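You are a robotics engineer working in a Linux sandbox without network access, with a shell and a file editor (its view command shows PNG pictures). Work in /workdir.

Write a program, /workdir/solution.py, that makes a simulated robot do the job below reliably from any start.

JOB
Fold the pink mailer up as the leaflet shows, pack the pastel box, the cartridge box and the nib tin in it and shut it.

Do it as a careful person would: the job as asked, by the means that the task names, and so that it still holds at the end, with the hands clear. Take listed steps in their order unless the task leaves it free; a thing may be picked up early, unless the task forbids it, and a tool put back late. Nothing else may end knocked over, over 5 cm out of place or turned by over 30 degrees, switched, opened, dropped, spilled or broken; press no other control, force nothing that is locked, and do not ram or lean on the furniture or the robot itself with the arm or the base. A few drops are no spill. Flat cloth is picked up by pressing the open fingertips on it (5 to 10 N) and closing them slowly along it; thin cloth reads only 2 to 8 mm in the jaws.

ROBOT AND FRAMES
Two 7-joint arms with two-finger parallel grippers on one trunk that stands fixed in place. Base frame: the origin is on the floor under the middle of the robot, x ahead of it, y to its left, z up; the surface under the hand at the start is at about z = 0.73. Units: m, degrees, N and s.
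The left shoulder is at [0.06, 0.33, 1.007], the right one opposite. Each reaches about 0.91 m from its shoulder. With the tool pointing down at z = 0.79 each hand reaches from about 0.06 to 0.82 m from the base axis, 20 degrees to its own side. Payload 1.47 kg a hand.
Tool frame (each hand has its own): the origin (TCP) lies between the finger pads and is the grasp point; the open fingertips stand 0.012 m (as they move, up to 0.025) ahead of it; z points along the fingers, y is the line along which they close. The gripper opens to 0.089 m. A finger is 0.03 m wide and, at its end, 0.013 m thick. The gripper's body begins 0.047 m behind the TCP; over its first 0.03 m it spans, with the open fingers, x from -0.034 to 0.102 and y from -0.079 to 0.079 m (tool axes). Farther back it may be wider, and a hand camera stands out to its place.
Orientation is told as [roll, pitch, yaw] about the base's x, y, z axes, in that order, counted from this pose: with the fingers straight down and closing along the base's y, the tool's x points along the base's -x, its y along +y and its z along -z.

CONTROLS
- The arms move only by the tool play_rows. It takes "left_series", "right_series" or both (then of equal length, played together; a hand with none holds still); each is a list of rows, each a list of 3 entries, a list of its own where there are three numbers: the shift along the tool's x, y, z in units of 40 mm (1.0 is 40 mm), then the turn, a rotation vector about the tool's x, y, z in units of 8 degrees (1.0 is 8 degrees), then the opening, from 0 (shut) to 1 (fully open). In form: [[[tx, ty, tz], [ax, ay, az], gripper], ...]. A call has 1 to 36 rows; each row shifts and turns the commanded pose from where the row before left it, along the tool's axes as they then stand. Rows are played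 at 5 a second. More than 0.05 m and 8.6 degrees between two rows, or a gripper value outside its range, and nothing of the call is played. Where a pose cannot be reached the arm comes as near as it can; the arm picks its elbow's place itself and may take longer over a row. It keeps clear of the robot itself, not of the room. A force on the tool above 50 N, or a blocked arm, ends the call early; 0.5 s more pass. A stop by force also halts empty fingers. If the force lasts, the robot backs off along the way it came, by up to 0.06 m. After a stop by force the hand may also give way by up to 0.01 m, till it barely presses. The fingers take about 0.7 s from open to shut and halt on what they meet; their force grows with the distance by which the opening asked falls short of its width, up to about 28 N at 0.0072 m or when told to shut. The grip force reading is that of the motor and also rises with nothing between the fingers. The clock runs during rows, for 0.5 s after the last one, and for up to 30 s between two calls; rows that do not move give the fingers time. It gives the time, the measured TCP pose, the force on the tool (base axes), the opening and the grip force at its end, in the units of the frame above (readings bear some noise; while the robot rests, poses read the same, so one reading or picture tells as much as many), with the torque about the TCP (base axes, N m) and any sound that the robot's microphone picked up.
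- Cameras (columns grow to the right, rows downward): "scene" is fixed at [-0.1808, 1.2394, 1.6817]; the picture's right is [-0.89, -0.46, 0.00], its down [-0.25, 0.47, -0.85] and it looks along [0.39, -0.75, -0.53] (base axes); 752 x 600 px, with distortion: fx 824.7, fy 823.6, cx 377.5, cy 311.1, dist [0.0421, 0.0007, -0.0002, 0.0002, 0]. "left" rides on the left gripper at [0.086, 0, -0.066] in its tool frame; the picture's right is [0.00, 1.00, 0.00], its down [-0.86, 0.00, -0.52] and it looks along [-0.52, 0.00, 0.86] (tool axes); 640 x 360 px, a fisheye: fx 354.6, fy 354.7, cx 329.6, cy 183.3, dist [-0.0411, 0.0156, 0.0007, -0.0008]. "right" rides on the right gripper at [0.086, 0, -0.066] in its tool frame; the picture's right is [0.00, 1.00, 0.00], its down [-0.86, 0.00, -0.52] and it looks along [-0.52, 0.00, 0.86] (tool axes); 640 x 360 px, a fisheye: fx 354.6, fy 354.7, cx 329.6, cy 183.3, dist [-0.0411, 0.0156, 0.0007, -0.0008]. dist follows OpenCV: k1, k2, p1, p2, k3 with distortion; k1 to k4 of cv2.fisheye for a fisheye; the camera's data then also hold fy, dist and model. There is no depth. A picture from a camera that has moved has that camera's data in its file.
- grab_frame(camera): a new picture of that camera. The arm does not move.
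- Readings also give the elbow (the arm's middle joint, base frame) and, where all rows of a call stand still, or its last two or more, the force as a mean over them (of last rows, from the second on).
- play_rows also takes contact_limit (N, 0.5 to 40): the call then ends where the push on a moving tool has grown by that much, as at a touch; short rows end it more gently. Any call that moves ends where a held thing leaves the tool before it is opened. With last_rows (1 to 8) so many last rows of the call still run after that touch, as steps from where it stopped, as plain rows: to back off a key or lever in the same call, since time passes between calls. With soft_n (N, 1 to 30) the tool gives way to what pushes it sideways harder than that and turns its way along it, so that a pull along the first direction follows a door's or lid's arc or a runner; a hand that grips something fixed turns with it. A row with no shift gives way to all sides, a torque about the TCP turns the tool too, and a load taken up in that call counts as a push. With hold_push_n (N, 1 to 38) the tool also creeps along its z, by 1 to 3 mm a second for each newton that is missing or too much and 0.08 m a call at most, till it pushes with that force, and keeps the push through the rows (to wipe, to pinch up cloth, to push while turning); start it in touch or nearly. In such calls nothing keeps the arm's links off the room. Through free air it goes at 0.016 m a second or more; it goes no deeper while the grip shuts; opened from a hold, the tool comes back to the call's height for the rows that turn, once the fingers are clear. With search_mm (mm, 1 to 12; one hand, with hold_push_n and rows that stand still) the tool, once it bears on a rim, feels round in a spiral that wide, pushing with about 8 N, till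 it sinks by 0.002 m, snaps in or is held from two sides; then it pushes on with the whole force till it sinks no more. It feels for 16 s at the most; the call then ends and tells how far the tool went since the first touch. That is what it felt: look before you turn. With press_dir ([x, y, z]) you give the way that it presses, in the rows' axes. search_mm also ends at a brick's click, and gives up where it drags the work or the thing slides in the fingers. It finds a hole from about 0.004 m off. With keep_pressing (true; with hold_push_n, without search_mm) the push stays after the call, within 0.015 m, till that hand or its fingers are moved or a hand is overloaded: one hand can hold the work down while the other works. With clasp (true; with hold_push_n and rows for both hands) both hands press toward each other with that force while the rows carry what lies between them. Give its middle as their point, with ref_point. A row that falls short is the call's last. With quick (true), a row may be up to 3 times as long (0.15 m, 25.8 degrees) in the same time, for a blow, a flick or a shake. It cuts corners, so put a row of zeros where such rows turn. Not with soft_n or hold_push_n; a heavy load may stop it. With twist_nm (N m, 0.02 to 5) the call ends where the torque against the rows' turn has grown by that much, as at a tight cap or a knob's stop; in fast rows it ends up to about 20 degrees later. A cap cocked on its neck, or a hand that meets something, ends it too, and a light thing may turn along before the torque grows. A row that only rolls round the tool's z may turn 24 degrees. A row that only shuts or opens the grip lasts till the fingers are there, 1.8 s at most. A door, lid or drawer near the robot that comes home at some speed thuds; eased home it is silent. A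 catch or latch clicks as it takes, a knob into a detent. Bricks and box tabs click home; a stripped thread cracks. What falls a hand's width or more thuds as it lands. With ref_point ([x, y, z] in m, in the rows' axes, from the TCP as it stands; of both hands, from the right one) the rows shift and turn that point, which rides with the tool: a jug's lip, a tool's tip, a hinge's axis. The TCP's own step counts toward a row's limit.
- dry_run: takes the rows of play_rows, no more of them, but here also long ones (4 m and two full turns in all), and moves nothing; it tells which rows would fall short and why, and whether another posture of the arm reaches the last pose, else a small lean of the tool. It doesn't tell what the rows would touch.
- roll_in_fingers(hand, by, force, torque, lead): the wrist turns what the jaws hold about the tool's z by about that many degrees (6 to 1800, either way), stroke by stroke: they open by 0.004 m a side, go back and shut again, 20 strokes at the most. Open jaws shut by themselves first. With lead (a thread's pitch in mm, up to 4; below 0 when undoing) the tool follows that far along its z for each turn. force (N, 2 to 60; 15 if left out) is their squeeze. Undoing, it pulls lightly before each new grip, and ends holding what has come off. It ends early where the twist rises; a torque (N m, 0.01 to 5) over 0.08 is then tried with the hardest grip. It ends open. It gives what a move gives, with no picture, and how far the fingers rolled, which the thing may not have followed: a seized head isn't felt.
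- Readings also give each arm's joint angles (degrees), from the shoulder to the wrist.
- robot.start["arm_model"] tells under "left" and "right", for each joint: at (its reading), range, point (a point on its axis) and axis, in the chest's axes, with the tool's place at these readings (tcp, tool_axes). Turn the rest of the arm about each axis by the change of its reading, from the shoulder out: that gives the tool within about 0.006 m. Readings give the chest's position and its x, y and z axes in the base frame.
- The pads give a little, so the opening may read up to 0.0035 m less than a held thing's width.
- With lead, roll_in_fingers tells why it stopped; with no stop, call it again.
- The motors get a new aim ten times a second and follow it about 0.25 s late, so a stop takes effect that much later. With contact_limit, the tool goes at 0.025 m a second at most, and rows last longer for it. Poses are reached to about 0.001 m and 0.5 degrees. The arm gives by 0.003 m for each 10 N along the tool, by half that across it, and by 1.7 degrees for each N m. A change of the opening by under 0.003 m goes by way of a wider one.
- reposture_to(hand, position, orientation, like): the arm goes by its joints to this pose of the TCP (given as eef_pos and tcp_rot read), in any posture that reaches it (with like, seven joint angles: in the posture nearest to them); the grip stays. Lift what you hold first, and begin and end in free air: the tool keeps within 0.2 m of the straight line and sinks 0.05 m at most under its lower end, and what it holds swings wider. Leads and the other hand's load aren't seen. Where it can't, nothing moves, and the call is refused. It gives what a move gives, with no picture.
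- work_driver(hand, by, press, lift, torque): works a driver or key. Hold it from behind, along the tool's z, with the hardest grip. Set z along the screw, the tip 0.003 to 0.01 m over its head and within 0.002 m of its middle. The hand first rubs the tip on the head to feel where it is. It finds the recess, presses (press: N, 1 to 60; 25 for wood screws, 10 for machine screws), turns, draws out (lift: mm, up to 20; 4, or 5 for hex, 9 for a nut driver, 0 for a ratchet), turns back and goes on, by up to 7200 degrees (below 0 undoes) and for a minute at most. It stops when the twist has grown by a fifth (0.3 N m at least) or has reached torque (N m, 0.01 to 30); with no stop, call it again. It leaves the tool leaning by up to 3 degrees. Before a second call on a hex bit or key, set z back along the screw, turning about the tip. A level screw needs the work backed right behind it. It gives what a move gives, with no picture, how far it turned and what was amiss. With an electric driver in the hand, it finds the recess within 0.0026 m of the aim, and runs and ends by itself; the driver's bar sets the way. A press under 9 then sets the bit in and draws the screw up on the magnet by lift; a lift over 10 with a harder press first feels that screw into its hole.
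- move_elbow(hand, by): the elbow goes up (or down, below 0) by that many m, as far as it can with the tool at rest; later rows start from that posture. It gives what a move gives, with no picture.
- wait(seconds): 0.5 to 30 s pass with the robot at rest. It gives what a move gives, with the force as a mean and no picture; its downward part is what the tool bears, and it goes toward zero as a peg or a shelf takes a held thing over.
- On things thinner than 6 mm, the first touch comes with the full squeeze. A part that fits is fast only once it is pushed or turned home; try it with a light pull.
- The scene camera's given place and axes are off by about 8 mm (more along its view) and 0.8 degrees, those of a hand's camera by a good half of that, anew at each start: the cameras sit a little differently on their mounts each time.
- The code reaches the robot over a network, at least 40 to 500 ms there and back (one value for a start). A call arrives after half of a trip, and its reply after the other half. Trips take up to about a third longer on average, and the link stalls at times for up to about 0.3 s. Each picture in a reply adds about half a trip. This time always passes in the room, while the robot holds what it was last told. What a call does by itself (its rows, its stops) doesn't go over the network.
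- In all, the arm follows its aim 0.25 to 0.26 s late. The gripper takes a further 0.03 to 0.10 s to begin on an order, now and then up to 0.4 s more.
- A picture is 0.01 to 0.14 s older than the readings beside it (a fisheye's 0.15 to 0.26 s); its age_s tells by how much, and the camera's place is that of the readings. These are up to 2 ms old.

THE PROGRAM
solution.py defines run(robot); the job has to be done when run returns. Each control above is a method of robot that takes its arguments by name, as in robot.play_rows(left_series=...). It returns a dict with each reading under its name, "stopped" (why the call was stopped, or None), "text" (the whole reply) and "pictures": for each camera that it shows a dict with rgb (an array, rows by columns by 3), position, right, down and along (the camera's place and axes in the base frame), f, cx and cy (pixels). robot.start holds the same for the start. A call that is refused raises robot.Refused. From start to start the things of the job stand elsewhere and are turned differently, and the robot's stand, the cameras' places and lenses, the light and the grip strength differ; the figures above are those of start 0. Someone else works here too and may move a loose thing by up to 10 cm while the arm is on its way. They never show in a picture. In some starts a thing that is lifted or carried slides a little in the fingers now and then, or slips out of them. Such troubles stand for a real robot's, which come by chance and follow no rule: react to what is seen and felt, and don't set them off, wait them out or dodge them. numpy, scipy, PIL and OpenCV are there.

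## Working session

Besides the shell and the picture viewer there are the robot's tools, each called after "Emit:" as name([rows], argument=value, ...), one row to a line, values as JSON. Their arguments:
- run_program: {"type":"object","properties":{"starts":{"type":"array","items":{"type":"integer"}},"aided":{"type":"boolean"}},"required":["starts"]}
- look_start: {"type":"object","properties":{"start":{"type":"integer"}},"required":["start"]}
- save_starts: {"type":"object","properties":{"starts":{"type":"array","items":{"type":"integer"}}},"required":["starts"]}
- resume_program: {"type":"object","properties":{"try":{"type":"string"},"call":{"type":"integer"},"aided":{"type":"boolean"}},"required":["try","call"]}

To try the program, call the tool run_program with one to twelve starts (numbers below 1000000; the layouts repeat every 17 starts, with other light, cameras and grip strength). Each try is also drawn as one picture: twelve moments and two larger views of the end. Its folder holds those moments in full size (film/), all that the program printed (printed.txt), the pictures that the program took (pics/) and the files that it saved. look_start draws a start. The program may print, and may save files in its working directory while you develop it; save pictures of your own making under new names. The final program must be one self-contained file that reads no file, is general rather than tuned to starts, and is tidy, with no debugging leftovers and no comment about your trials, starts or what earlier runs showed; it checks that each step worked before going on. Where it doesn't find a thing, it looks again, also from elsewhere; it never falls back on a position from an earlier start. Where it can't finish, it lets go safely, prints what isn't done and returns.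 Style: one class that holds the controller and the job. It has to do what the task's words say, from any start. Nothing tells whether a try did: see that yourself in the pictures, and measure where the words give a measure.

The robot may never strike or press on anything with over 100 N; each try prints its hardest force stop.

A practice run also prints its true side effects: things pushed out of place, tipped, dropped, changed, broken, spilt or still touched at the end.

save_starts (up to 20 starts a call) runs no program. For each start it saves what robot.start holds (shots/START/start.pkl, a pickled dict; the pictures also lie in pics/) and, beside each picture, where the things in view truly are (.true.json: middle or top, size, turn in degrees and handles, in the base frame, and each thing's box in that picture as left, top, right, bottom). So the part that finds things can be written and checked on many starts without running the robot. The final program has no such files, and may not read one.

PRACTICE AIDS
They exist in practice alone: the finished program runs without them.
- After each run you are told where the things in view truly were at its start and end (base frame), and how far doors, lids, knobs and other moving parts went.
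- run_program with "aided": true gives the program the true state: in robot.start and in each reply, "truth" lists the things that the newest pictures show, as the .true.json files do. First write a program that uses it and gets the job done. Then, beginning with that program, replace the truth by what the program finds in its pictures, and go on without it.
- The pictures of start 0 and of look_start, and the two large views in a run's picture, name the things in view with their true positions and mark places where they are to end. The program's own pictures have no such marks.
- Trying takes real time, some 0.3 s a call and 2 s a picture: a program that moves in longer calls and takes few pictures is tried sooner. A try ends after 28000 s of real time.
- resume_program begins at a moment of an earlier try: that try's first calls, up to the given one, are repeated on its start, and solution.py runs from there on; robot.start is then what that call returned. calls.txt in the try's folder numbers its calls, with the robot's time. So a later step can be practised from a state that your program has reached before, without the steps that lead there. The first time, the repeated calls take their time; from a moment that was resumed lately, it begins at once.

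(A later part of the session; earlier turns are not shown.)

```bash
cd /workdir; sed -n 720,1080p job.py
```

```text
        return min(options, key=lambda option: option[0])[1:]

    def pick(self, hand, name, frame, grip, height):
        """Looks at a thing from close above and grips it; tells whether it is in the fingers."""
        size = THINGS[name]
        above = self.grip_pose(frame, size, (grip[0], 0, 0), OPEN, 105)
        if self.strain(hand, above) > 0:
            above = self.grip_pose(frame, size, grip, OPEN, 105)
        seen = self.find_thing([self.snap(hand, above, height)], name)
        self.things[name] = seen or self.seek(name, flat(frame.origin))
        twist = wrap(2 * (azimuth(self.things[name].axes[:, 0]) - azimuth(frame.axes[:, 0]))) / 2
        if not seen or np.linalg.norm(seen.origin - frame.origin) > 20 or abs(twist) > 15:
            return False
        frame = Frame(seen.origin, frame.axes @ turn(UP, twist))
        self.move(hand, self.grip_pose(frame, size, grip, size[1] + 22, 60), self.grip_pose(frame, size, grip, size[1] + 22, 20))
        if not self.move(hand, self.grip_pose(frame, size, grip, size[1] + 22, step=5), contact_limit=8):
            self.move(hand, *(self.grip_pose(frame, size, grip, size[1] + slack) for slack in (8, -12)), rest=3)
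            self.load[hand] = size[1]
            self.move(hand, shifted(self.aim[hand], 8 * UP, 8), shifted(self.aim[hand], 40 * UP, 16))
            if hand in self.load:
                return True
        self.move(hand, shifted(self.aim[hand]._replace(gap=size[1] + 22), 60 * UP, 15))
        return False

    def set_down(self, hand, frame, size, grip, rise, slide=0):
        """Lowers the held thing to this height, slides it sideways and opens the fingers.

        Where it meets a neighbour on the way down, it feels for room to either side.
        """
        def held(aside, rise, step=4):
            return shifted(self.grip_pose(inner(frame, 0, aside, 0), size, grip, size[1] - 12, rise), offset, step)
        offset = self.trim(hand, self.grip_pose(frame, size, grip, size[1] - 12, 22))
        for aside in (0, -2.5, 2.5, -5):
            if aside:
                self.move(hand, shifted(self.aim[hand], 4 * UP, 4), held(aside, 22), rest=1)
            if not self.move(hand, held(aside, rise), contact_limit=6) or rise < 10:
                if slide:
                    self.move(hand, held(slide, rise, 3), held(slide, rise), held(slide - 1, rise))
                break
        self.load.pop(hand, None)
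        loose = self.aim[hand]._replace(gap=size[1] + 6)
        self.move(hand, loose, loose, loose, shifted(loose, -14 * loose.R[:, 2], 8))

    def clear_site(self):
        """Moves each thing that lies in the way, or lies badly for packing, to where it can wait."""
        for _ in range(12):
            astray = [name for name, frame in self.things.items()
                      if name not in self.parked and (sample_map(self.parking(name, 'left'), flat(frame.origin)) < -8
                                                      or self.packing_grip(name)[2] > 10)]
            if not astray:
                return
            self.park(max(astray, key=lambda name: self.things[name].origin[0]))
        raise RuntimeError('the things could not be cleared out of the way')

    def park(self, name):
        hand, start, goal, grip = self.plan_parking(name)
        size = THINGS[name]
        self.make_way(OTHER[hand])
        if self.pick(hand, name, start, grip, 120):
            if not self.fly(hand, self.grip_pose(goal, size, grip, size[1] - 12, 22), 90):
                self.set_down(hand, goal, size, grip, 0.5 + abs(grip[2]) / 3)
            seen = self.find_thing([self.snap(hand, self.grip_pose(goal, size, (0, 0, 0), OPEN, 110), 100)], name)
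            self.things[name] = seen or self.seek(name, (flat(start.origin) + flat(goal.origin)) / 2)
            if hand == 'left' and np.linalg.norm(self.things[name].origin - goal.origin) < 15:
                self.parked.add(name)

    def stow(self, name, grip, x, rise, slide):
        """Carries the held thing in under the tuck, and sets it down at x."""
        size = THINGS[name]

        def place(x, front):
            return Frame(point(self.box, x, front + size[0] / 2, CARD), self.box.axes @ turn(UP, -90))

        def held(x, front, rise):
            return self.grip_pose(place(x, front), size, grip, size[1] - 12, rise, 20)
        lane = -44 - size[0] / 2
        if not (self.fly('left', held(-235, lane + 14, 75), 90) or
                self.move('left', held(-140, lane, 75), held(x, lane, 75), held(x, -47, 70), held(x, -46, 32), held(x, -35, 22))):
            self.set_down('left', place(x, -35), size, grip, rise, slide)
        self.leave_box()

    def leave_box(self):
        x, y, z = (tip(self.aim['left']) - self.box.origin) @ self.box.axes
        if abs(x) < 160 and abs(y) < 100:
            self.move('left', *(stance(self.box, spot, -90, (0, -12), self.aim['left'].gap)
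                                for spot in ((x, min(y, -25), max(z, 45)), (x, -35, max(z, 80)), (x, -80, 110))))

    def packed_at(self, name):
        """Looks down into the mailer; gives a thing's corners in the mailer's frame, or None if it is not in there."""
        self.steady_box()
        for x, likeness in ((0, 0.78), (-45, 0.6)):
            frame = self.find_thing([self.snap('left', stance(self.box, (x, 10, 205), -90), 205)], name, likeness, CARD)
            if frame:
                corners = np.array([point(frame, x, y, 0) - self.box.origin for x, y in base_of(name)]) @ self.box.axes
                return corners if all(abs(corners.mean(0)[:2]) < (66, 36)) else None
        return None

    # Placing the blank

    def leaflet_foot(self):
        """A frame on the foot of what stands behind the blank, x pointing into it, and the blank's outline in that frame."""
        rim = flat(self.box.origin) + flat(self.box.axes[:, 0]) * along_outline(OUTLINE, 4)
        corner = rim[rim.real.argmax()]
        behind = self.blocked & (MAP.real > corner.real - 70) | (MAP.real > corner.real + 100)
        border = MAP[behind.argmax(0), range(MAP_SHAPE[1])][abs(MAP.imag[0] - corner.imag) < 140]
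        clear, yaw = max((np.percentile(((border - corner) / flat(heading(yaw))).real, 20), yaw) for yaw in range(-9, 10))
        foot = corner + clear * flat(heading(yaw))
        return inner(self.table, foot.real, foot.imag, yaw), (rim - foot) / flat(heading(yaw))

    def free_blank(self, foot, rim):
        """Squeezes the blank's corner out from under the leaflet, between two fingers that slide along its foot."""
        near, deepest = rim.imag[rim.real > -28], rim.imag[rim.real > rim.real.max() - 16]
        starts = {'left': near.max() + 28, 'right': near.min() - 28}
        ends = {hand: (deepest.min() + deepest.max()) / 2 - 38 * SIDE[hand] for hand in HANDS}

        def finger(hand, y):
            reach = flat(SHOULDER[hand] - point(foot, 0, y, 0))
            way = 180 + SIDE[hand] * max(18, SIDE[hand] * np.angle(-reach, True))
            lean = np.interp(abs(reach), (840, 950), (32, 56))
            x = np.interp(lean, (32, 56), (-18, -7)) - max(0, 10 - abs(y - starts[hand]) / 2)
            return stance(foot, (x, y, 0), way - 180, lean * heading(way)[:2], 0, 15 * heading(way)[:2], 2)
        for hand in HANDS:
            self.make_way(hand)
        for hand in HANDS:
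            pose = finger(hand, starts[hand])
            self.fly(hand, shifted(pose, vec(-20, 0, 40)), 150)
            self.move(hand, shifted(pose, 12 * UP, 12), *self.land(hand, pose, 2), rest=1)
        places = dict(starts)
        for hand in HANDS * 70:
            left = {each: SIDE[each] * (ends[each] - places[each]) for each in HANDS}
            if max(left.values()) < 1:
                break
            felt = self.force(hand) @ foot.axes
            drag = -SIDE[hand] * felt[1]
            advance = min(left[hand], np.clip((30 - drag) / 3, -2, 4) * left[hand] / max(left.values()))
            places[hand] += SIDE[hand] * advance
            pose = finger(hand, places[hand])
            sink = (pose.p - self.aim[hand].p)[2] + np.clip((12 + 0.5 * drag - felt[2]) / 3, -3, 3)
            if self.move(hand, shifted(pose, (0.3 * heading(azimuth(SHOULDER[hand] - pose.p)) - UP) * sink, 2), rest=2):
                places[hand] = ((tip(self.aim[hand]) - tip(pose)) @ foot.axes)[1] + places[hand]
        for hand in HANDS:
            pose = self.measured(hand)._replace(gap=0)
            self.move(hand, shifted(pose, vec(0, -8 * SIDE[hand], 4), 4), shifted(pose, vec(-40, -40 * SIDE[hand], 90)))

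    def choose_site(self):
        """The front wall is to overhang the table's edge; the side flaps need finger room there and farther in."""
        self.room = distances(self.blocked)
        near, far = self.edge + 80, max(480, self.edge + 80)
        rim = -1j * along_outline(OUTLINE, 16)
        swept = np.concatenate([near + rim] + [x + rim[rim.real < 105] for x in np.linspace(near, far, 4)])
        y = max(range(-260, 160, 4), key=lambda y: min(46, self.clearance(swept + 1j * y).min()) - 0.02 * abs(y + 25))
        self.site, self.bench = complex(near + BALANCE.imag, y), complex(far, y)

    def place_blank(self):
        """Pushes the blank to the site, with a look after each push."""
        for _ in range(24):
            self.reckon_room()
            if self.misplacement(*self.balance()) < 14:
                return
            push = self.plan_push()
            require(push, 'no push brings the blank to the front of the table')
            self.make_way(OTHER[push[0]])
            self.push_blank(*push)
            self.track_blank()
        raise RuntimeError('the blank did not come to the front of the table')

    def track_blank(self):
        middle = self.balance()[0]
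        hand = min(HANDS, key=lambda hand: abs(middle - flat(SHOULDER[hand])))
        pictures = [self.overlook(hand, middle)]
        share, doubt = self.fit([(self.search(pictures, [(*self.box.origin[:2], azimuth(self.box.axes[:, 0]))]), pictures)])
        if share < 0.8 or doubt > 2:
            self.calibrate(500 - 65j, 300)

    def clearance(self, spots):
        """How far spots of the table (complex numbers) are from things that must not be touched."""
        return sample_map(self.room, spots)

    def misplacement(self, middle, yaw):
        return np.hypot(abs(middle - self.site), 200 * np.angle(np.exp(1j * (yaw + np.pi / 2))))

    def balance(self):
        return complex(*point(self.box, 0, BALANCE.imag, 0)[:2]), np.radians(azimuth(self.box.axes[:, 0]))

    def plan_push(self):
        """The first push (hand, number, length) of a short series that brings the blank to the work site."""
        spot, inward, direction, curve = (v[None, :, None] for v in pushes())
        lengths = vec(0, 8, 16, 28, 44, 62, 82, 104, 128, 154, 182)
        rim = along_outline(OUTLINE, 24) - BALANCE
        middle, yaw = (np.array([v]) for v in self.balance())
        first, best = None, (np.inf, None)
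        for depth in range(1, 8):
            middles, yaws = pushed(middle[:, None, None], yaw[:, None, None], direction, curve, lengths)
            spin = np.exp(1j * yaws)
            finger = middles + spin * (spot - BALANCE - 14 * inward * (lengths == 0))
            room = self.clearance(middles[..., None] + spin[..., None] * rim).min(-1)
            free = (room >= np.minimum(room[..., :1], 14)) & (middles.real > self.edge + 70)
            free &= (self.clearance(finger) > 30) & (finger.real > max(self.edge, 240))
            reach = [abs(finger - complex(*SHOULDER[hand][:2])) for hand in HANDS]
            able = [np.logical_and.accumulate(free & (r > 240) & (r < 700), -1) for r in reach]
            cost = np.where((able[0] | able[1]) & (lengths > 0), self.misplacement(middles, yaws), np.inf).ravel()
            order = np.argsort(cost)[:np.isfinite(cost).sum()]
            if not len(order):
                break
            middles, yaws = middles.ravel()[order], yaws.ravel()[order]
            grain = max(6, min(30, cost[order[0]] / 4))
            cells = np.round(np.c_[middles.real, middles.imag, 150 * yaws] / grain)
            keep = np.sort(np.unique(cells, axis=0, return_index=True)[1])[:70]
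            parent, number, length = np.unravel_index(order[keep], finger.shape)
            if first is None:
                left = able[0] & (~able[1] | (reach[0] < reach[1]))
                first = np.c_[~left[parent, number, length], number, lengths[length]]
            else:
                first = first[parent]
            middle, yaw = middles[keep], yaws[keep]
            score = max(cost[order[0]], 8) + 6 * depth
            if score < best[0]:
                best = score, first[0]
            if cost[order[0]] < 12:
                break
        return None if best[1] is None else (HANDS[int(best[1][0])], int(best[1][1]), best[1][2])

    def push_blank(self, hand, number, length):
        spot, inward, direction, curve = (v[number] for v in pushes())
        middles, yaws = pushed(*self.balance(), direction, curve, np.linspace(0, length, int(length // 30) + 2))
        track = middles + np.exp(1j * yaws) * (spot - BALANCE)
        track = np.r_[track[0] - 14 * inward * np.exp(1j * yaws[0]), track]
        half = len(track) // 2
        outward = np.angle(track[half] - complex(*SHOULDER[hand][:2]), True)

        def awkward(flip):
            camera = np.degrees(yaws) + flip
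            lens = track[1:] + 100 * np.exp(1j * np.radians(camera))
            crowded = (self.clearance(lens) < 10) & (cos(camera) > 0.3) | (lens.real < 200)
            return abs(wrap(camera[half] - outward)) + 200 * crowded.any()
        cameras = np.degrees(np.r_[yaws[0], yaws]) + min((0, 180), key=awkward)
        poses = [stance(self.table, (z.real, z.imag, 0), camera) for z, camera in zip(track, cameras)]
        self.fly(hand, shifted(poses[0], 20 * UP), 100, cameras[half] - cameras[0])
        if not self.move(hand, *self.land(hand, poses[0], 3)):
            self.press(hand, -UP, 6)
            sunk = self.aim[hand].p - poses[0].p
            self.move(hand, *(shifted(pose, sunk, 6.5) for pose in poses[1:]))
        end = self.measured(hand)._replace(gap=0)
        reached = abs(track[1:] - flat(end.p)).argmin()
        spin = np.exp(1j * yaws[reached])
        away, origin = -6 * inward * spin, middles[reached] - BALANCE * spin
        self.move(hand, shifted(end, vec(away.real, away.imag, 1), 4), shifted(end, vec(away.real, away.imag, 25)))
        self.box = inner(self.table, origin.real, origin.imag, np.angle(spin, True))

    # Folding

    def half(self, hand):
        """The mailer's frame, mirrored so that +x is this hand's side."""
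        return Frame(self.box.origin, self.box.axes @ np.diag([SIDE[hand], 1, 1]))

    def meet_edge(self, hand, pose, outward, newtons, height, on_table=True):
        """Brings a finger down beside a flat flap and leans it on the flap's edge; gives the aim's offset."""
        beside = shifted(pose, 8 * outward)
        self.fly(hand, shifted(beside, 20 * UP), height)
        self.move(hand, *self.land(hand, beside, 1), rest=2)
        self.move(hand, shifted(self.aim[hand], -6 * outward, 4), shifted(self.aim[hand], -11 * outward, 2), rest=2)
        for _ in range(5):
            felt = self.force(hand)
            rise = np.clip((felt[2] - 2.5) / 6, -1, 1) * on_table
            advance = np.clip((newtons - felt @ outward) / 1.8, -3, 5)
            if abs(rise) < 0.35 and abs(advance) < 0.8:
                break
            self.move(hand, shifted(self.aim[hand], rise * UP - advance * outward, 2), rest=2)
        return (self.aim[hand].p - pose.p) @ outward, (self.aim[hand].p - pose.p)[2]

    def pin_floor(self, hand, x=46, y=-4, lean=(15, -5), gap=4):
        self.hold(hand, stance(self.half(hand), (x, y, CARD), 0, lean, gap, (15, 0)), 110)

    def let_go(self, hand):
        """Takes a pinning finger off the card and the hand out of the way."""
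        pose = self.measured(hand)._replace(gap=self.aim[hand].gap)
        self.move(hand, shifted(pose, 3 * UP, 4), shifted(pose, -100 * pose.R[:, 2]))
        self.busy.discard(hand)

    def raise_front(self, hand):
        hinge = inner(self.half(hand), 30, -49, -90)

        def pad(angle, depth, length=55):
            lean = np.interp(angle, (20, 70), (8, 3))
            x, _, z = on_flap(angle, length, depth)
            return stance(hinge, (x, 0, z), 90, (lean, 0), OPEN, (OPEN / 2, 0), 14)
        short, _ = self.meet_edge(hand, pad(0, 6), hinge.axes[:, 0], 5, 100, False)
        self.move(hand, *(pad(angle, 7, 55 + short) for angle in (3, 8, 15, 23, 32)), pad(45, 7, 55 + short / 2),
                  pad(58, 7), pad(70, 8), pad(80, 10), *(pad(angle, 11) for angle in range(90, 151, 10)),
                  shifted(pad(150, 11), hinge.axes @ vec(-2, 0, -5), 4))
        self.dwell(30)
        self.move(hand, *(pad(angle, 11) for angle in (135, 120, 105, 90)), pad(78, 5), shifted(pad(72, 0), 30 * UP))
        self.folds.update({'front wall': 90, 'left front ear': -18, 'right front ear': -18})

    def pinch_ear(self, hand):
        """Lifts a back ear by its edge and takes it between the fingers; tells whether it is there."""
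        hinge = inner(self.half(hand), 85, 71, 0)

        def pad(angle, depth, gap=56, back=0, length=45):
            return stance(hinge, on_flap(angle, length, depth), 90, (gap / 16, back), gap, (gap / 2, 0), 14)
        short, low = self.meet_edge(hand, pad(0, CARD / 2), hinge.axes[:, 0], 7, 100)
        self.move(hand, *(pad(angle, CARD / 2 - low, length=45 + short) for angle in (1, 3, 6, 10, 15, 20, 26, 32, 39, 46)),
                  pad(58, 3, length=45 + short / 2), pad(70, 4), pad(80, 12), pad(88, 22, back=15), pad(88, 26, back=30))
        grip = stance(hinge, (0, 0, 20), 90, (0, 30))
        self.move(hand, *(pad(88, 26, gap, 30) for gap in (40, 25, 12)), grip, rest=4)
        return self.measured(hand).gap > CARD / 2

    def crank_back(self, hand, *stops):
        """Turns the back wall by its pinched ear, through these angles of the wall and the ear."""
        hinge, crease = inner(self.half(hand), 85, 71, 0), inner(self.half(hand), 85, 49, 90)
        grip = stance(hinge, (0, 0, 20), 90, (0, 30))
        wall, ear = np.array(stops).T
        marks = np.r_[0, np.cumsum(np.hypot(np.diff(wall), np.diff(ear)))]
        self.move(hand, *(swung(swung(grip, hinge, np.interp(mark, marks, ear) - 90), crease, np.interp(mark, marks, wall))
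                          for mark in np.linspace(0, marks[-1], int(marks[-1] // 7) + 2)[1:]), swing=7.5, rest=1)

    def release_ear(self, hand):
        loose = self.aim[hand]._replace(gap=30)
        clear = shifted(loose, -50 * loose.R[:, 2])
        self.move(hand, loose, loose, loose, clear, shifted(clear, self.half(hand).axes @ vec(70, 0, 190), 45))
        self.home(hand, stance(self.half(hand), (250, 0, 230), 0, gap=30))

    def slide_box(self, hand, goal):
        """Drags the box by its front wall to another place."""
        def grip(frame, gap, z=22):
            return stance(frame, (30 * SIDE[hand], -49, z), 90 - 90 * SIDE[hand], gap=gap, step=14)
        self.fly(hand, shifted(grip(self.box, 50, 70), -6 * self.box.axes[:, 1]), 110)
        self.move(hand, grip(self.box, 50), grip(self.box, 20), grip(self.box, 0), rest=4)
        self.move(hand, grip(goal, 0), rest=2)
        self.move(hand, grip(goal, 44), grip(goal, 44), grip(goal, 44), grip(goal, 44, 90))
        self.box = goal

    def fold_back_ear(self, hand):
        """Swings a back ear in till it nearly lies on its wall."""
        def finger(x, y, z=24):
            return stance(self.half(hand), (x + 14, y, z), 0, (26, -27), step=14)
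        self.fly(hand, finger(150, 92), 110)
        sweep = (122, 92), (120, 60), (114, 42), (105, 31), (93, 23), (80, 18), (68, 20), (59, 26), (56, 30)
        self.move(hand, *(finger(*stop) for stop in sweep))
        self.dwell(6)
        self.move(hand, finger(59, 21, 26), finger(68, 12, 30), finger(82, 6, 36), finger(104, 6, 44), finger(140, 0, 60))
        self.folds.update({hand + ' back ear': 84, 'back wall': 78})

    def fold_front_ear(self, hand):
        """Swings a front ear in with one finger, while the other backs its wall."""
        half = self.half(hand)

        def jaws(x, inside, outside, z=22):
            return stance(half, (85 + x, -49 - (inside + outside) / 2, z), 0, gap=outside - inside, step=14)
        self.fly(hand, jaws(33, 47, 97, 50), 100)
        self.move(hand, *(jaws(*stop) for stop in ((33, 47, 97), (33, 5, 55), (31, -12, 38), (22, -24, 26), (5, -27, 23),
                                                   (-10, -24, 10), (-20, -17, 3), (-24, -10, 1))), rest=3)
        self.move(hand, *(jaws(*stop) for stop in ((-20, -19, 1), (-8, -26, 1), (8, -28, 2), (25, -28, 6), (50, -28, 10))))
        self.folds[hand + ' front ear'] = 90

    def raise_side(self, hand):
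        """Stands the inner wall up by its edge, then lifts the outer wall by the fold between the two."""
        half = self.half(hand)
        top, foot, inward = inner(half, 146.5, -5, 0), inner(half, 88, -5, 0), -half.axes[:, 0]
        arc = (1, 3, 6, 10, 15, 20, 26, 32, 39, 46)
```

```bash
cd /workdir; sed -n 1080,1430p job.py; cat dev.py
```

```text
        def finger(hinge, spot, lean=0, step=12):
            return stance(hinge, spot, 0, (lean, 0), 0, (-15, 0), step)
        short, low = self.meet_edge(hand, finger(top, on_flap(0, 59, CARD / 2)), -inward, 9, 110)
        self.move(hand, *(finger(top, on_flap(angle, 59 + short, CARD / 2 - low)) for angle in arc),
                  *(finger(top, on_flap(*stop)) for stop in ((58, 56, 4), (70, 57, 14), (80, 57, 30))),
                  finger(foot, (68, 0, 8)), finger(foot, (68, 0, low + 1), step=2.5), finger(foot, (59, 0, low + 1), step=3), rest=1)
        self.press(hand, inward, 10, 0.45, 6)
        reach = (foot.origin - tip(self.aim[hand])) @ inward - 15
        self.move(hand, *(finger(foot, on_flap(angle, reach, CARD / 2 - low)) for angle in arc),
                  *(finger(foot, on_flap(*stop)) for stop in ((56, 55, 4), (66, 56, 7), (76, 56, 10), (84, 56, 12))), rest=1)
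        self.move(hand, finger(half, (165, -5, 42), step=20), finger(half, (215, -15, 110), step=40))
        self.folds.update({hand + ' outer wall': 40, hand + ' wall top': 12, hand + ' inner wall': 68})

    def square_back(self, hand):
        """Pushes the back wall inward, by the lid's top, till its ears stand on the floor."""
        def behind(y, z):
            return stance(self.half(hand), (0, y, z), 0, part=(0, -12), step=14)
        self.fly(hand, behind(112, 215), 215)
        self.move(hand, behind(112, 180), behind(26, 180), rest=8)
        self.move(hand, behind(80, 180), behind(80, 215))
        self.fly(hand, stance(self.half(hand), (170, -20, 215), 0), 215)
        self.folds.update({'back wall': 88, 'lid': 1})

    def square_ends(self, hand):
        """Pushes both the back and the front wall inward, since a raised ear keeps a side wall from latching."""
        def before(y, z):
            return stance(self.half(hand), (35, y, z), 0, part=(0, 12), step=8)
        self.square_back(hand)
        self.fly(hand, before(-86, 70), 150)
        self.move(hand, before(-86, 40), before(-46, 40))
        self.dwell(12)
        self.move(hand, before(-70, 42), before(-70, 150)._replace(step=30))
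        self.folds['front wall'] = 84

    def unclamp(self, hand):
        pose = self.measured(hand)._replace(gap=24)
        self.move(hand, pose._replace(gap=0, step=4), pose, pose, pose, shifted(pose, 70 * UP),
                  shifted(pose, self.half(hand).axes @ vec(110, 0, 100), 40))
        self.busy.discard(hand)

    def jaws(self, hand, x, y, z, gap, lean=0, step=10):
        """The slanted jaws over a side wall, told by the inner fingertip."""
        half = self.half(hand)
        pose = stance(half, (x, y, z), 90, (0, -np.interp(lean, (0, 20), (42, 36))), gap, (-gap / 2, 0))
        return swung(pose, Frame(point(half, x, y, z), half.axes), -lean, step)

    def astride(self, hand, z, gap, step=10):
        return self.jaws(hand, 85.5 - gap / 2, 28, z, gap, step=step)

    def roll_side(self, hand):
        """Sweeps the inner wall over with one finger, while the other comes down behind the outer wall."""
        self.fly(hand, self.jaws(hand, 180, 4, 76, 54, 32), 110)
        sweep = ((140, 4, 76, 54, 32), (112, 4, 84, 54, 32), (68, 4, 86, 54, 32), (53, 4, 72, 50, 22), (50, 6, 56, 45, 10),
                 (51, 12, 46, 40))
        self.move(hand, *(self.jaws(hand, *stop) for stop in sweep), rest=1)

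    def latch_side(self, hand):
        """Squeezes both walls upright, then presses on the fold with the palm till the tab snaps into its slot."""
        half = self.half(hand)
        self.roll_side(hand)
        self.move(hand, *(self.jaws(hand, 91 - gap, 28, 29, gap) for gap in (29, 24, 20, 16)), self.astride(hand, 29, 11),
                  self.astride(hand, 29, 2), rest=3)
        self.move(hand, *[self.astride(hand, 29, 8.5)] * 3)
        clicks = self.clicks
        for z in (13, 10, 7, 4, 2, 0):
            self.move(hand, self.jaws(hand, 80, 28, z, 8.5, step=2.5), rest=1)
            if self.clicks > clicks or self.force(hand)[2] > 40:
                break
        self.move(hand, self.astride(hand, 22, 24), self.astride(hand, 30, 24), self.jaws(hand, 74, -10, 105, 24, step=25),
                  self.jaws(hand, 180, -20, 200, 24, step=45))
        self.home(hand, stance(half, (250, 0, 230), 0, gap=24))
        self.folds.update(zip((hand + ' outer wall', hand + ' wall top', hand + ' inner wall'),
                              (90, 83, 97) if self.clicks > clicks else (55, 37, 73)))

    def hold_side(self, hand):
        """Holds the box by a finished side wall."""
        self.busy.add(hand)
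        def jaws(z, gap, step=14):
            return stance(self.half(hand), (84.5, -22, z), -90, (0, -14), gap, step=step)
        self.fly(hand, shifted(jaws(100, 34), 110 * self.half(hand).axes[:, 0]), 110)
        self.move(hand, jaws(80, 34, 35), jaws(30, 34), jaws(30, 20), jaws(30, 0), rest=3)
        self.move(hand, jaws(28, 0, 2))
        require(abs(self.measured(hand).gap - 9.5) < 3, f'the {hand} wall is not in the fingers')

    def lid(self, hand):
        """The frame of the standing lid: z runs up from the foot of the back wall, y points out of its back."""
        half = self.half(hand)
        return Frame(point(half, 0, 49, CARD / 2), half.axes @ turn((1, 0, 0), -LID_LEAN))

    def from_side(self, hand, camera):
        """Lays the tool over, beside the lid."""
        self.home(hand, stance(self.half(hand), (240, 40, 230), camera))
        self.move(hand, stance(self.lid(hand), (170, -8, 180), camera, (78, 0), 44), swing=12, quick=True)

    def fold_tuck(self, hand):
        """Rolls the tuck flap over by its side edge: not far, since its spring is what holds the lid shut."""
        lid = self.lid(hand)
        crease = Frame(point(lid, 0, CARD / 2, 149.5), lid.axes[:, [2, 0, 1]] * (1, 1, -1))

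        def jaws(x, gap, angle, y=0):
            return swung(stance(lid, (x, y, 176.5), 0, (78, 0), gap), crease, angle)
        for y in (-9, -30, 12):
            self.move(hand, jaws(130, 76, 0, y), jaws(100, 76, 0, y), jaws(54, 76, 0, y), jaws(54, 48, 0, y), jaws(54, 20, 0, y / 2),
                      jaws(54, 0, 0), rest=4)
            if self.measured(hand).gap > CARD / 2:
                break
            self.move(hand, jaws(130, 0, 0))
        require(self.measured(hand).gap > CARD / 2, 'the tuck flap is not in the fingers')
        self.move(hand, *(jaws(54, 0, angle) for angle in range(7, 113, 7)), swing=7.5, rest=1)
        self.move(hand, jaws(54, 0, 70), *[jaws(54, 24, 62)] * 2, jaws(135, 24, 62), swing=7.5)
        self.move(hand, *(stance(lid, (170, 0, 170), camera, (78, 0), 24, step=40) for camera in (0, 90, 180)), swing=20, quick=True)
        self.folds['tuck'] = 58

    def fold_wing(self, hand):
        """Sweeps a wing round with the front finger, then squeezes it flat against the lid."""
        lid = self.lid(hand)

        def jaws(x, y, gap=0, z=96):
            return stance(lid, (77.3 + x, y + 7 + gap / 2, z), 180, (78, 0), gap, step=10)
        sweep = ((33, -15), (29, -35), (20, -40), (10, -40), (8, -40, 20), (8, -40, 38), (-8, -40, 38), (-22, -34, 30), (-30, -26, 21),
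                 (-30, -16, 10), (-30, -8.3))
        for _ in range(3):
            self.move(hand, jaws(90, 10)._replace(step=25), jaws(34, 10)._replace(step=25))
            self.move(hand, *(jaws(*stop) for stop in sweep), rest=6)
            doubled = self.measured(hand).gap > 1.7 * CARD
            self.move(hand, jaws(-28, -24, 20), jaws(-10, -36, 32), jaws(30, -36, 32), jaws(90, -36, 32, 130)._replace(step=25))
            if doubled:
                self.folds[hand + ' wing'] = 94
                return
        raise RuntimeError(f'the {hand} wing would not fold')

    def stand_up(self, hand):
        self.move(hand, stance(self.lid(hand), (190, 0, 200), 180, (78, 0), self.aim[hand].gap))
        self.home(hand, stance(self.half(hand), (250, 0, 230), 0))

    def pin_side(self, hand):
        """Holds the box down by the top of a side wall, clear of the lid's way."""
        self.hold(hand, stance(self.half(hand), (88.5, 0, 57.5), 0, (20, 0), 56, (-9, 0)), 190, 26)

    def shut_lid(self, hand):
        """The back finger pushes the lid down; on the way the front one bends the tuck in past the front wall.

        Tells whether the lid went right down.
        """
        half = self.half(hand)

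        def on_lid(angle, off=0):
            return complex(48, 56.3) + complex(52.5, -CARD / 2 - off) * np.exp(1j * np.radians(90 + angle))

        def jaws(angle, lean, gap, off=0, step=8):
            back = on_lid(angle, off)
            return stance(half, (25, back.real, back.imag), 0, (-3, -lean), gap, (0, gap / 2), step)

        def astride(angle, fold):
            span = (42 + complex(28, -CARD / 2) * np.exp(1j * np.radians(fold)) + CARD / 2 * 1j) * np.exp(1j * np.radians(angle - 90))
            return jaws(angle, np.angle(span, True), abs(span))
        start = jaws(-6, -20, 86, 14)
        self.fly(hand, shifted(start, -60 * start.R[:, 2]), 210)
        self.move(hand, start._replace(step=20), *(jaws(angle, -20, 86) for angle in (-4, 10, 24)), jaws(38, -27, 86),
                  jaws(52, -30, 86), jaws(52, -26, 62), rest=3)
        self.move(hand, *(astride(*stop) for stop in ((52, 58), (52, 72), (52, 86), (53, 100), (55, 108))), rest=2)
        self.move(hand, astride(62, 110), astride(70, 110), rest=1)
        self.move(hand, jaws(71, 11, 50), jaws(76, 0, 58), jaws(84, -8, 62), jaws(90, -8, 62, step=4), rest=1)
        self.press(hand, -UP, 8)
        down = tip(self.measured(hand))[2] < self.table.origin[2] + 64

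        def front(y, z, step):
            return stance(half, (25, y, z), 0, (-3, -14), 62, (0, -31), step)
        self.move(hand, jaws(90, -8, 62, 5, 4), front(-72, 60, 10), front(-70, 47, 6), front(-50.5, 47, 4), rest=1)
        self.move(hand, front(-62, 52, 6), front(-62, 130, 25))
        self.folds.update({'lid': 90, 'tuck': 88, 'front wall': 89, 'back wall': 90})
        return down

    # The job

    def attempt(self, hand, action, crease, least, y=-70, remedy=None):
        """Repeats a fold till the pictures show its crease at the least angle or more."""
        for again in range(4):
            if again and remedy:
                remedy(hand)
            action(hand)
            self.locate(hand, [crease], y)
            if self.folds[crease] >= least:
                return
        raise RuntimeError(f'the {crease} would not stay folded')

    def bring_box(self, x):
        goal = inner(self.table, x, self.bench.imag, -90)
        for _ in range(3):
            if np.linalg.norm(goal.origin - self.box.origin) < 25 and abs(wrap(azimuth(self.box.axes[:, 0]) + 90)) < 5:
                return
            self.slide_box('right', goal)
            self.locate('right')
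        raise RuntimeError('the mailer could not be slid to where the hands have room')

    def prepare(self):
        for tries in range(4):
            self.survey()
            foot, rim = self.leaflet_foot()
            if rim.real.max() < 8:
                break
            require(tries < 3, 'the blank is caught under the leaflet')
            self.free_blank(foot, rim)
        self.choose_site()
        self.clear_site()
        self.place_blank()
        self.calibrate(self.site, 220)
        for hand in HANDS:
            self.limber(hand, 40)

    def fold_front(self):
        self.locate('right')
        self.pin_floor('left', 59, 25, (24, 5), 12)
        self.locate('right')
        self.attempt('right', self.raise_front, 'front wall', 78)
        self.let_go('left')
        self.locate('left')
        self.bring_box(min(self.bench.real, self.edge + 160))

    def fold_back(self):
        self.pin_floor('left', 59, 25, (24, 5), 12)
        for tries in range(3):
            self.locate('right')
            if self.pinch_ear('right'):
                break
            self.release_ear('right')
            require(tries < 2, 'the back wall could not be taken by its ear')
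        self.let_go('left')
        self.hold('left', stance(self.half('left'), (172, 0, CARD), 0, (12, 0)), 110)
        self.crank_back('right', (0, 90), (45, 90), (70, 50), (85, 0), (100, -22), (125, -32), (157, -37))
        self.dwell(28)
        self.crank_back('right', (157, -37), (125, -30), (100, -12), (94, -5))
        self.release_ear('right')
        self.folds.update({'back wall': 88, 'lid': 0, 'right back ear': -6, 'left back ear': -18})
        self.locate('right', ['back wall'])
        require(self.folds['back wall'] > 70, 'the back wall would not stay up')
        self.let_go('left')
        self.locate('left')
        self.bring_box(self.bench.real)

    def fold_ears(self, hand):
        self.pin_floor(OTHER[hand])
        self.locate(hand)
        self.attempt(hand, self.fold_back_ear, hand + ' back ear', 65)
        self.attempt(hand, self.fold_front_ear, hand + ' front ear', 65, 40)
        if hand == 'right':
            self.let_go('left')
            self.locate('left')

    def fold_side(self, hand):
        if hand == 'left':
            self.square_back(hand)
        else:
            self.pin_floor('left')
        self.locate(hand)
        self.attempt(hand, self.raise_side, hand + ' outer wall', 22)
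        self.attempt(hand, self.latch_side, hand + ' outer wall', 78, remedy=self.square_ends)
        self.let_go(OTHER[hand])
        self.locate(OTHER[hand])

    def fold_lid_flaps(self):
        for hand in HANDS:
            self.hold_side(OTHER[hand])
            self.locate(hand)
            self.from_side(hand, 0 if hand == 'left' else 180)
            if hand == 'left':
                self.fold_tuck(hand)
            self.fold_wing(hand)
            self.unclamp(OTHER[hand])
            self.stand_up(hand)
            self.locate(hand)

    def steady_box(self):
        """Makes sure that the right hand holds the mailer down, and that its place is known."""
        if 'right' in self.busy and self.force('right')[2] < 12:
            self.let_go('right')
        if 'right' not in self.busy:
            self.locate('left')
            self.pin_side('right')
            self.locate('left')

    def pack_thing(self, name, x, rise, slide=0):
        """Sets a thing into the mailer; gives the x of its left side there."""
        for _ in range(6):
            self.steady_box()
            self.reckon_room(name)
            frame, grip, _ = self.packing_grip(name)
            if not self.pick('left', name, frame, grip, 185):
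                continue
            self.stow(name, grip, x, rise, slide)
            corners = self.packed_at(name)
            if corners is not None:
                del self.things[name]
                return corners[:, 0].min()
            self.things[name] = self.seek(name, flat(point(self.box, -200, 0, 0)))
        raise RuntimeError(f'the {name} could not be packed')

    def pack(self):
        """Lays the things side by side, clear of the wings' way.

        The fingers have no room between them, so they stay above the neighbour: the pastel box pushes the cartridge box
        to the right with its lower edge.
        """
        x = min(self.pack_thing('cartridge box', 20, 0.5), 4) - 30
        side = self.pack_thing('pastel box', x, 11, 3 - x)
        self.pack_thing('nib tin', max(side - 23, -46), 13.5, 2.5)

    def shut(self):
        for _ in range(3):
            self.steady_box()
            self.locate('left')
            down = self.shut_lid('left')
            self.let_go('right')
            self.locate('right', ['lid'])
            if self.folds['lid'] > 60:
                break
        require(down and self.folds['lid'] > 80, 'the lid would not shut')

    def steps(self):
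        return [('laying the blank out', self.prepare), ('the front wall', self.fold_front), ('the back wall', self.fold_back),
                ('the right ears', self.fold_ears, 'right'), ('the left ears', self.fold_ears, 'left'),
                ('the left wall', self.fold_side, 'left'), ('the right wall', self.fold_side, 'right'),
                ('the tuck flap and wings', self.fold_lid_flaps), ('packing', self.pack), ('shutting the lid', self.shut)]

    def withdraw(self):
        """Sets down what is held, opens the fingers and draws both hands back."""
        for hand in HANDS:
            if self.load.pop(hand, None):
                self.move(hand, shifted(self.aim[hand], -140 * UP, 5), contact_limit=5)
            pose = self.measured(hand)
            pose = pose._replace(gap=min(OPEN, pose.gap + 14))
            if tip(pose)[2] < self.table.origin[2] + 200:
                self.move(hand, pose, pose, shifted(pose, -100 * pose.R[:, 2], 15))

    def work(self):
        steps = self.steps()
        for number, (_, step, *arguments) in enumerate(steps):
            try:
                step(*arguments)
            except (RuntimeError, self.robot.Refused) as trouble:
                self.withdraw()
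                print(f'Stopped: {trouble}. Not done: {", ".join(step[0] for step in steps[number:])}.')
                return
        print('The mailer is folded, packed and shut.')


def run(robot):
    MailerJob(robot).work()
import os,sys,pickle,time,traceback
from job import *
np.set_printoptions(precision=1,suppress=True,linewidth=200)
PIV={'front wall':(0,-49),'back wall':(0,49),'right outer wall':(88,0),'left outer wall':(-88,0)}
FLATPIV={'lid':((0,104),['back wall']),'tuck':((0,198.5),['back wall','lid']),'right inner wall':((150,0),['right outer wall']),'left inner wall':((-150,0),['left outer wall'])}
def plain(v):
    if isinstance(v,dict): return {k:plain(x) for k,x in v.items()}
    if isinstance(v,list): return [plain(x) for x in v]
    return tuple(v) if isinstance(v,Frame) else v
def pack_state(v):
    if isinstance(v,dict): return {k:pack_state(x) for k,x in v.items()}
    return ['@',type(v).__name__,*v] if isinstance(v,(Frame,Pose)) else v
def unpack_state(v):
    if isinstance(v,dict): return {k:unpack_state(x) for k,x in v.items()}
    return {'Frame':Frame,'Pose':Pose}[v[1]](*v[2:]) if isinstance(v,list) and v and isinstance(v[0],str) and v[0]=='@' else v
def pl(b): return np.r_[b.origin[:2],azimuth(b.axes[:,0])]
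def ab(k): return ''.join(w[0] for w in k.split()) if 'wing' not in k else k[0]+'wi'
def tidy(T): return {t['name'].replace('pink mailer ','').replace('lid wing','wing').replace('tuck flap','tuck'):t for t in T}
def true_box(t):
    m=t.get('pink mailer')
    if not m: return None
    A=[(0,0)];Bp=[m['centre'][:2]]
    for k,v in PIV.items():
        if k in t: A.append(v); Bp.append(t[k]['pivot'][:2])
    for k,(v,pre) in FLATPIV.items():
        if k in t and all(p in t and abs(t[p]['now'])<4 for p in pre): A.append(v); Bp.append(t[k]['pivot'][:2])
    A=np.array(A,float); Bp=1000*np.array(Bp); a=A-A.mean(0); b=Bp-Bp.mean(0)
    y0=np.radians(m['yaw']); W=2*60**2
    yaw=np.degrees(np.arctan2((a[:,0]*b[:,1]-a[:,1]*b[:,0]).sum()+W*np.sin(y0),(a*b).sum()+W*np.cos(y0)))
    return Frame(vec(*(Bp.mean(0)-turn(UP,yaw)[:2,:2]@A.mean(0)),730),turn(UP,yaw))
JOBLINES=sys._getframe().f_lineno-24
def caller():
    f=sys._getframe(2); n=[]
    while f and len(n)<3:
        if f.f_code.co_name not in ('send','move','run','attempt','<module>','<listcomp>','<genexpr>','go','locate','snap','picture') and ('job' in f.f_code.co_filename or 'solution' in f.f_code.co_filename and f.f_lineno<JOBLINES): n.append('%s:%d'%(f.f_code.co_name,f.f_lineno))
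        f=f.f_back
    return '<'.join(n[:2])
class Spy:
    def __init__(s,robot): s.r=robot; s.n=0; s.start=robot.start; s.Refused=robot.Refused; s.last=None
    def __getattr__(s,k):
        def call(**kw):
            s.n+=1; s.last=getattr(s.r,k)(**kw); return s.last
        return call
class Dev(MailerJob):
    OVERRIDE=False; FINE=False
    def __init__(s,robot):
        if 'left_eef_pos' not in robot.start: robot.start=robot.wait(seconds=0.5)
        super().__init__(Spy(robot)); s.stage=0; s.truth={}; s.looks=[]; s.wall=time.time()
        best=None
        for f in (os.listdir('/workdir/aims') if s.reply['time']>0 else []):
            if not f.startswith('k'): continue
            v=np.array(f[1:-4].split('_'),float)
            d=np.abs(v[1:]-s.key()[1:]).max()+abs(v[0]-s.key()[0])*0.3
            if d<3 and (best is None or d<best[0]): best=(d,f)
        if best and s.reply['time']>0:
            s.__dict__.update(unpack_state(pickle.load(open('/workdir/aims/'+best[1],'rb')))); s.robot.n=s.calls; print('restored %.1f'%best[0],s.stage)
    def key(s): return np.r_[s.reply['time'],[1000*v for h in HANDS for v in s.reply[h+'_eef_pos']]]
    def say(s,*a): print(*a,file=open('log.txt','a'))
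    def mark(s,tag):
        s.reply=s.robot.wait(seconds=0.5); s.calls=s.robot.n
        pickle.dump(pack_state({k:v for k,v in s.__dict__.items() if k not in('robot','reply','looks','wall','debug','room')}),open('/workdir/aims/k'+'_'.join('%.1f'%v for v in s.key())+'.pkl','wb'))
        s.say('MARK',tag,'call',s.robot.n,'t',s.reply['time'],'wall %.0f'%(time.time()-s.wall))
    def log(s,h,trouble=None):
        notes=' '.join(l for l in s.reply['text'].split('\n') if l and not l.startswith(('time','left_','right_','chest','left joints','right joints','stops so far')))
        c=caller()
        if trouble or 'sound' in notes or 'click' in notes or 'heard' in notes: s.say('! ',s.robot.n,h,c,notes[:200])
        m=s.measured(h); a=s.aim[h]; F=s.box or s.table
        s.say(f'  {s.robot.n} {h[0]} t={s.reply["time"]:.0f} {c} tip={(tip(m)-F.origin)@F.axes} err={(m.p-a.p)@F.axes} F={s.force(h)@F.axes} gap={m.gap:.1f} q={[round(v) for v in s.reply[h+"_joint angles"]]} el={1000*s.reply[h+"_elbow"][2]:.0f} oF={s.force(OTHER[h])@F.axes}')
    def send(s,h,path,**kw):
        if s.FINE and 'shut_lid' in caller() and 'fly' not in caller() and len(path)>4:
            for k in range(0,len(path),4):
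                t=super().send(h,path[k:k+4],**kw); s.log(h,t)
                if t:
                    s.reply['text']=re.sub(r'row (\d+)',lambda m:'row %d'%(int(m[1])+k),s.reply['text']); return t
                if 'shut_lid' in caller() and tip(s.aim[h])[2]<730+125: s.peek('lid',('right',))
            return t
        t=super().send(h,path,**kw); s.log(h,t); return t
    def home(s,h,p): super().home(h,p); s.log(h,s.reply['stopped'])
    def picture(s,h):
        p=super().picture(h); s.truth=tidy(s.robot.last.get('truth',[]))
        s.looks.append(dict(n=s.robot.n,hand=h,box=s.box,folds=dict(s.folds),mount=s.mount,wood=dict(s.wood),truth=s.truth,by=caller(),things=dict(s.things)))
        pickle.dump(plain(s.looks),open('looks.pkl','wb')); return p
    def peek(s,tag,cams=('scene',)):
        t={}
        for c in cams: t.update(tidy(s.robot.grab_frame(camera=c).get('truth',[])))
        b=true_box(t); m=t.get('pink mailer',{})
        for k,pan in (('back wall','lid'),):
            if k not in t and pan in t and b: v=(1000*vec(*t[pan]['pivot'])-b.origin)@b.axes; t[k]={'now':np.degrees(np.arctan2(v[2]-1.3,v[1]-49))}
        l='PEEK %d %s %s tilt %s '%(s.robot.n,tag,b and pl(b),m.get('tilt'))+' '.join('%s=%.0f'%(ab(k),t[k]['now']) for k in PANELS if abs(t.get(k,{}).get('now',0))>2)
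        s.say(l)
    def fit(s,sittings,*a,**kw):
        q=super().fit(sittings,*a,**kw); t=true_box(s.truth)
        e=np.r_[(s.box.origin-t.origin)@t.axes[:,:2],wrap(pl(s.box)[2]-pl(t)[2])] if t else None
        ang=' '.join('%s=%s/%s'%(ab(k),'%.0f'%s.folds[k] if k in s.folds else '','%.0f'%s.truth[k]['now'] if k in s.truth else '') for k in PANELS if k in s.folds or abs(s.truth.get(k,{}).get('now',0))>2)
        s.say('SEE',s.robot.n,sittings[-1][1][-1].hand[0],caller(),pl(s.box),'err',e,'q=%.2f/%.1f'%q,ang)
        return q
    def locate(s,h,*a,**kw):
        try: super().locate(h,*a,**kw)
        except RuntimeError:
            if not(s.OVERRIDE and s.truth): raise
            s.say('!  LOST')
        t=true_box(s.truth)
        if s.OVERRIDE and t:
            if np.linalg.norm(s.box.origin-t.origin)>4 or abs(wrap(pl(s.box)[2]-pl(t)[2]))>2.5: s.say('!  OVERRIDE'); s.box=t
            for k,v in s.truth.items():
                if k in s.folds and abs(s.folds[k]-v['now'])>18: s.say('!  FOLD',k,round(s.folds[k]),v['now']); s.folds[k]=v['now']
    def set_down(s,h,frame,size,grip,*a):
        t=tidy(s.robot.grab_frame(camera=h).get('truth',[])) if s.truth else {}
        for k in THINGS:
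            if THINGS[k]==size and k in t:
                m=s.measured(h); want=s.grip_pose(frame,size,grip,size[1]-12)
                s.say('INHAND',s.robot.n,k,'off',((1000*vec(*t[k]['centre'])-m.p)@m.R-(point(frame,0,0,size[2]/2)-want.p)@want.R),'yaw',round(wrap(2*(t[k]['yaw']-azimuth(frame.axes[:,0])))/2),'tilt',t[k]['tilt'])
        super().set_down(h,frame,size,grip,*a)
    def find_thing(s,pictures,name,*a):
        f=super().find_thing(pictures,name,*a); t=s.truth.get(name)
        if 'packed_at' in caller() and s.truth: s.say('ALL',*['%s %s yaw %.0f tilt %s;'%(k[:3],(1000*vec(*s.truth[k]['centre'])-s.box.origin)@s.box.axes,wrap(2*(s.truth[k]['yaw']-pl(s.box)[2]-90))/2,s.truth[k]['tilt']) for k in THINGS if k in s.truth and np.linalg.norm(1000*vec(*s.truth[k]['centre'])-s.box.origin)<100])
        s.say('THING',s.robot.n,name,caller(),f and pl(f),'%.2f'%s.debug,t and (t['centre'],t['yaw'],t['tilt'])); return f
    def push_blank(s,*a):
        super().push_blank(*a); s.say('PUSH',a,pl(s.box))
    def go(s,until=99):
        S=s.steps()
        try:
            while s.stage<min(until,len(S)):
                _,f,*a=S[s.stage]; f(*a); s.stage+=1; s.mark('after %s %s'%(f.__name__,a))
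            s.peek('end',('scene','right')); print('DONE',s.stage)
        except Exception as e:
            s.say('! ',traceback.format_exc()); print('FAILED',S[s.stage][0],repr(e)[:200]); s.robot.grab_frame(camera='scene'); s.withdraw()
```

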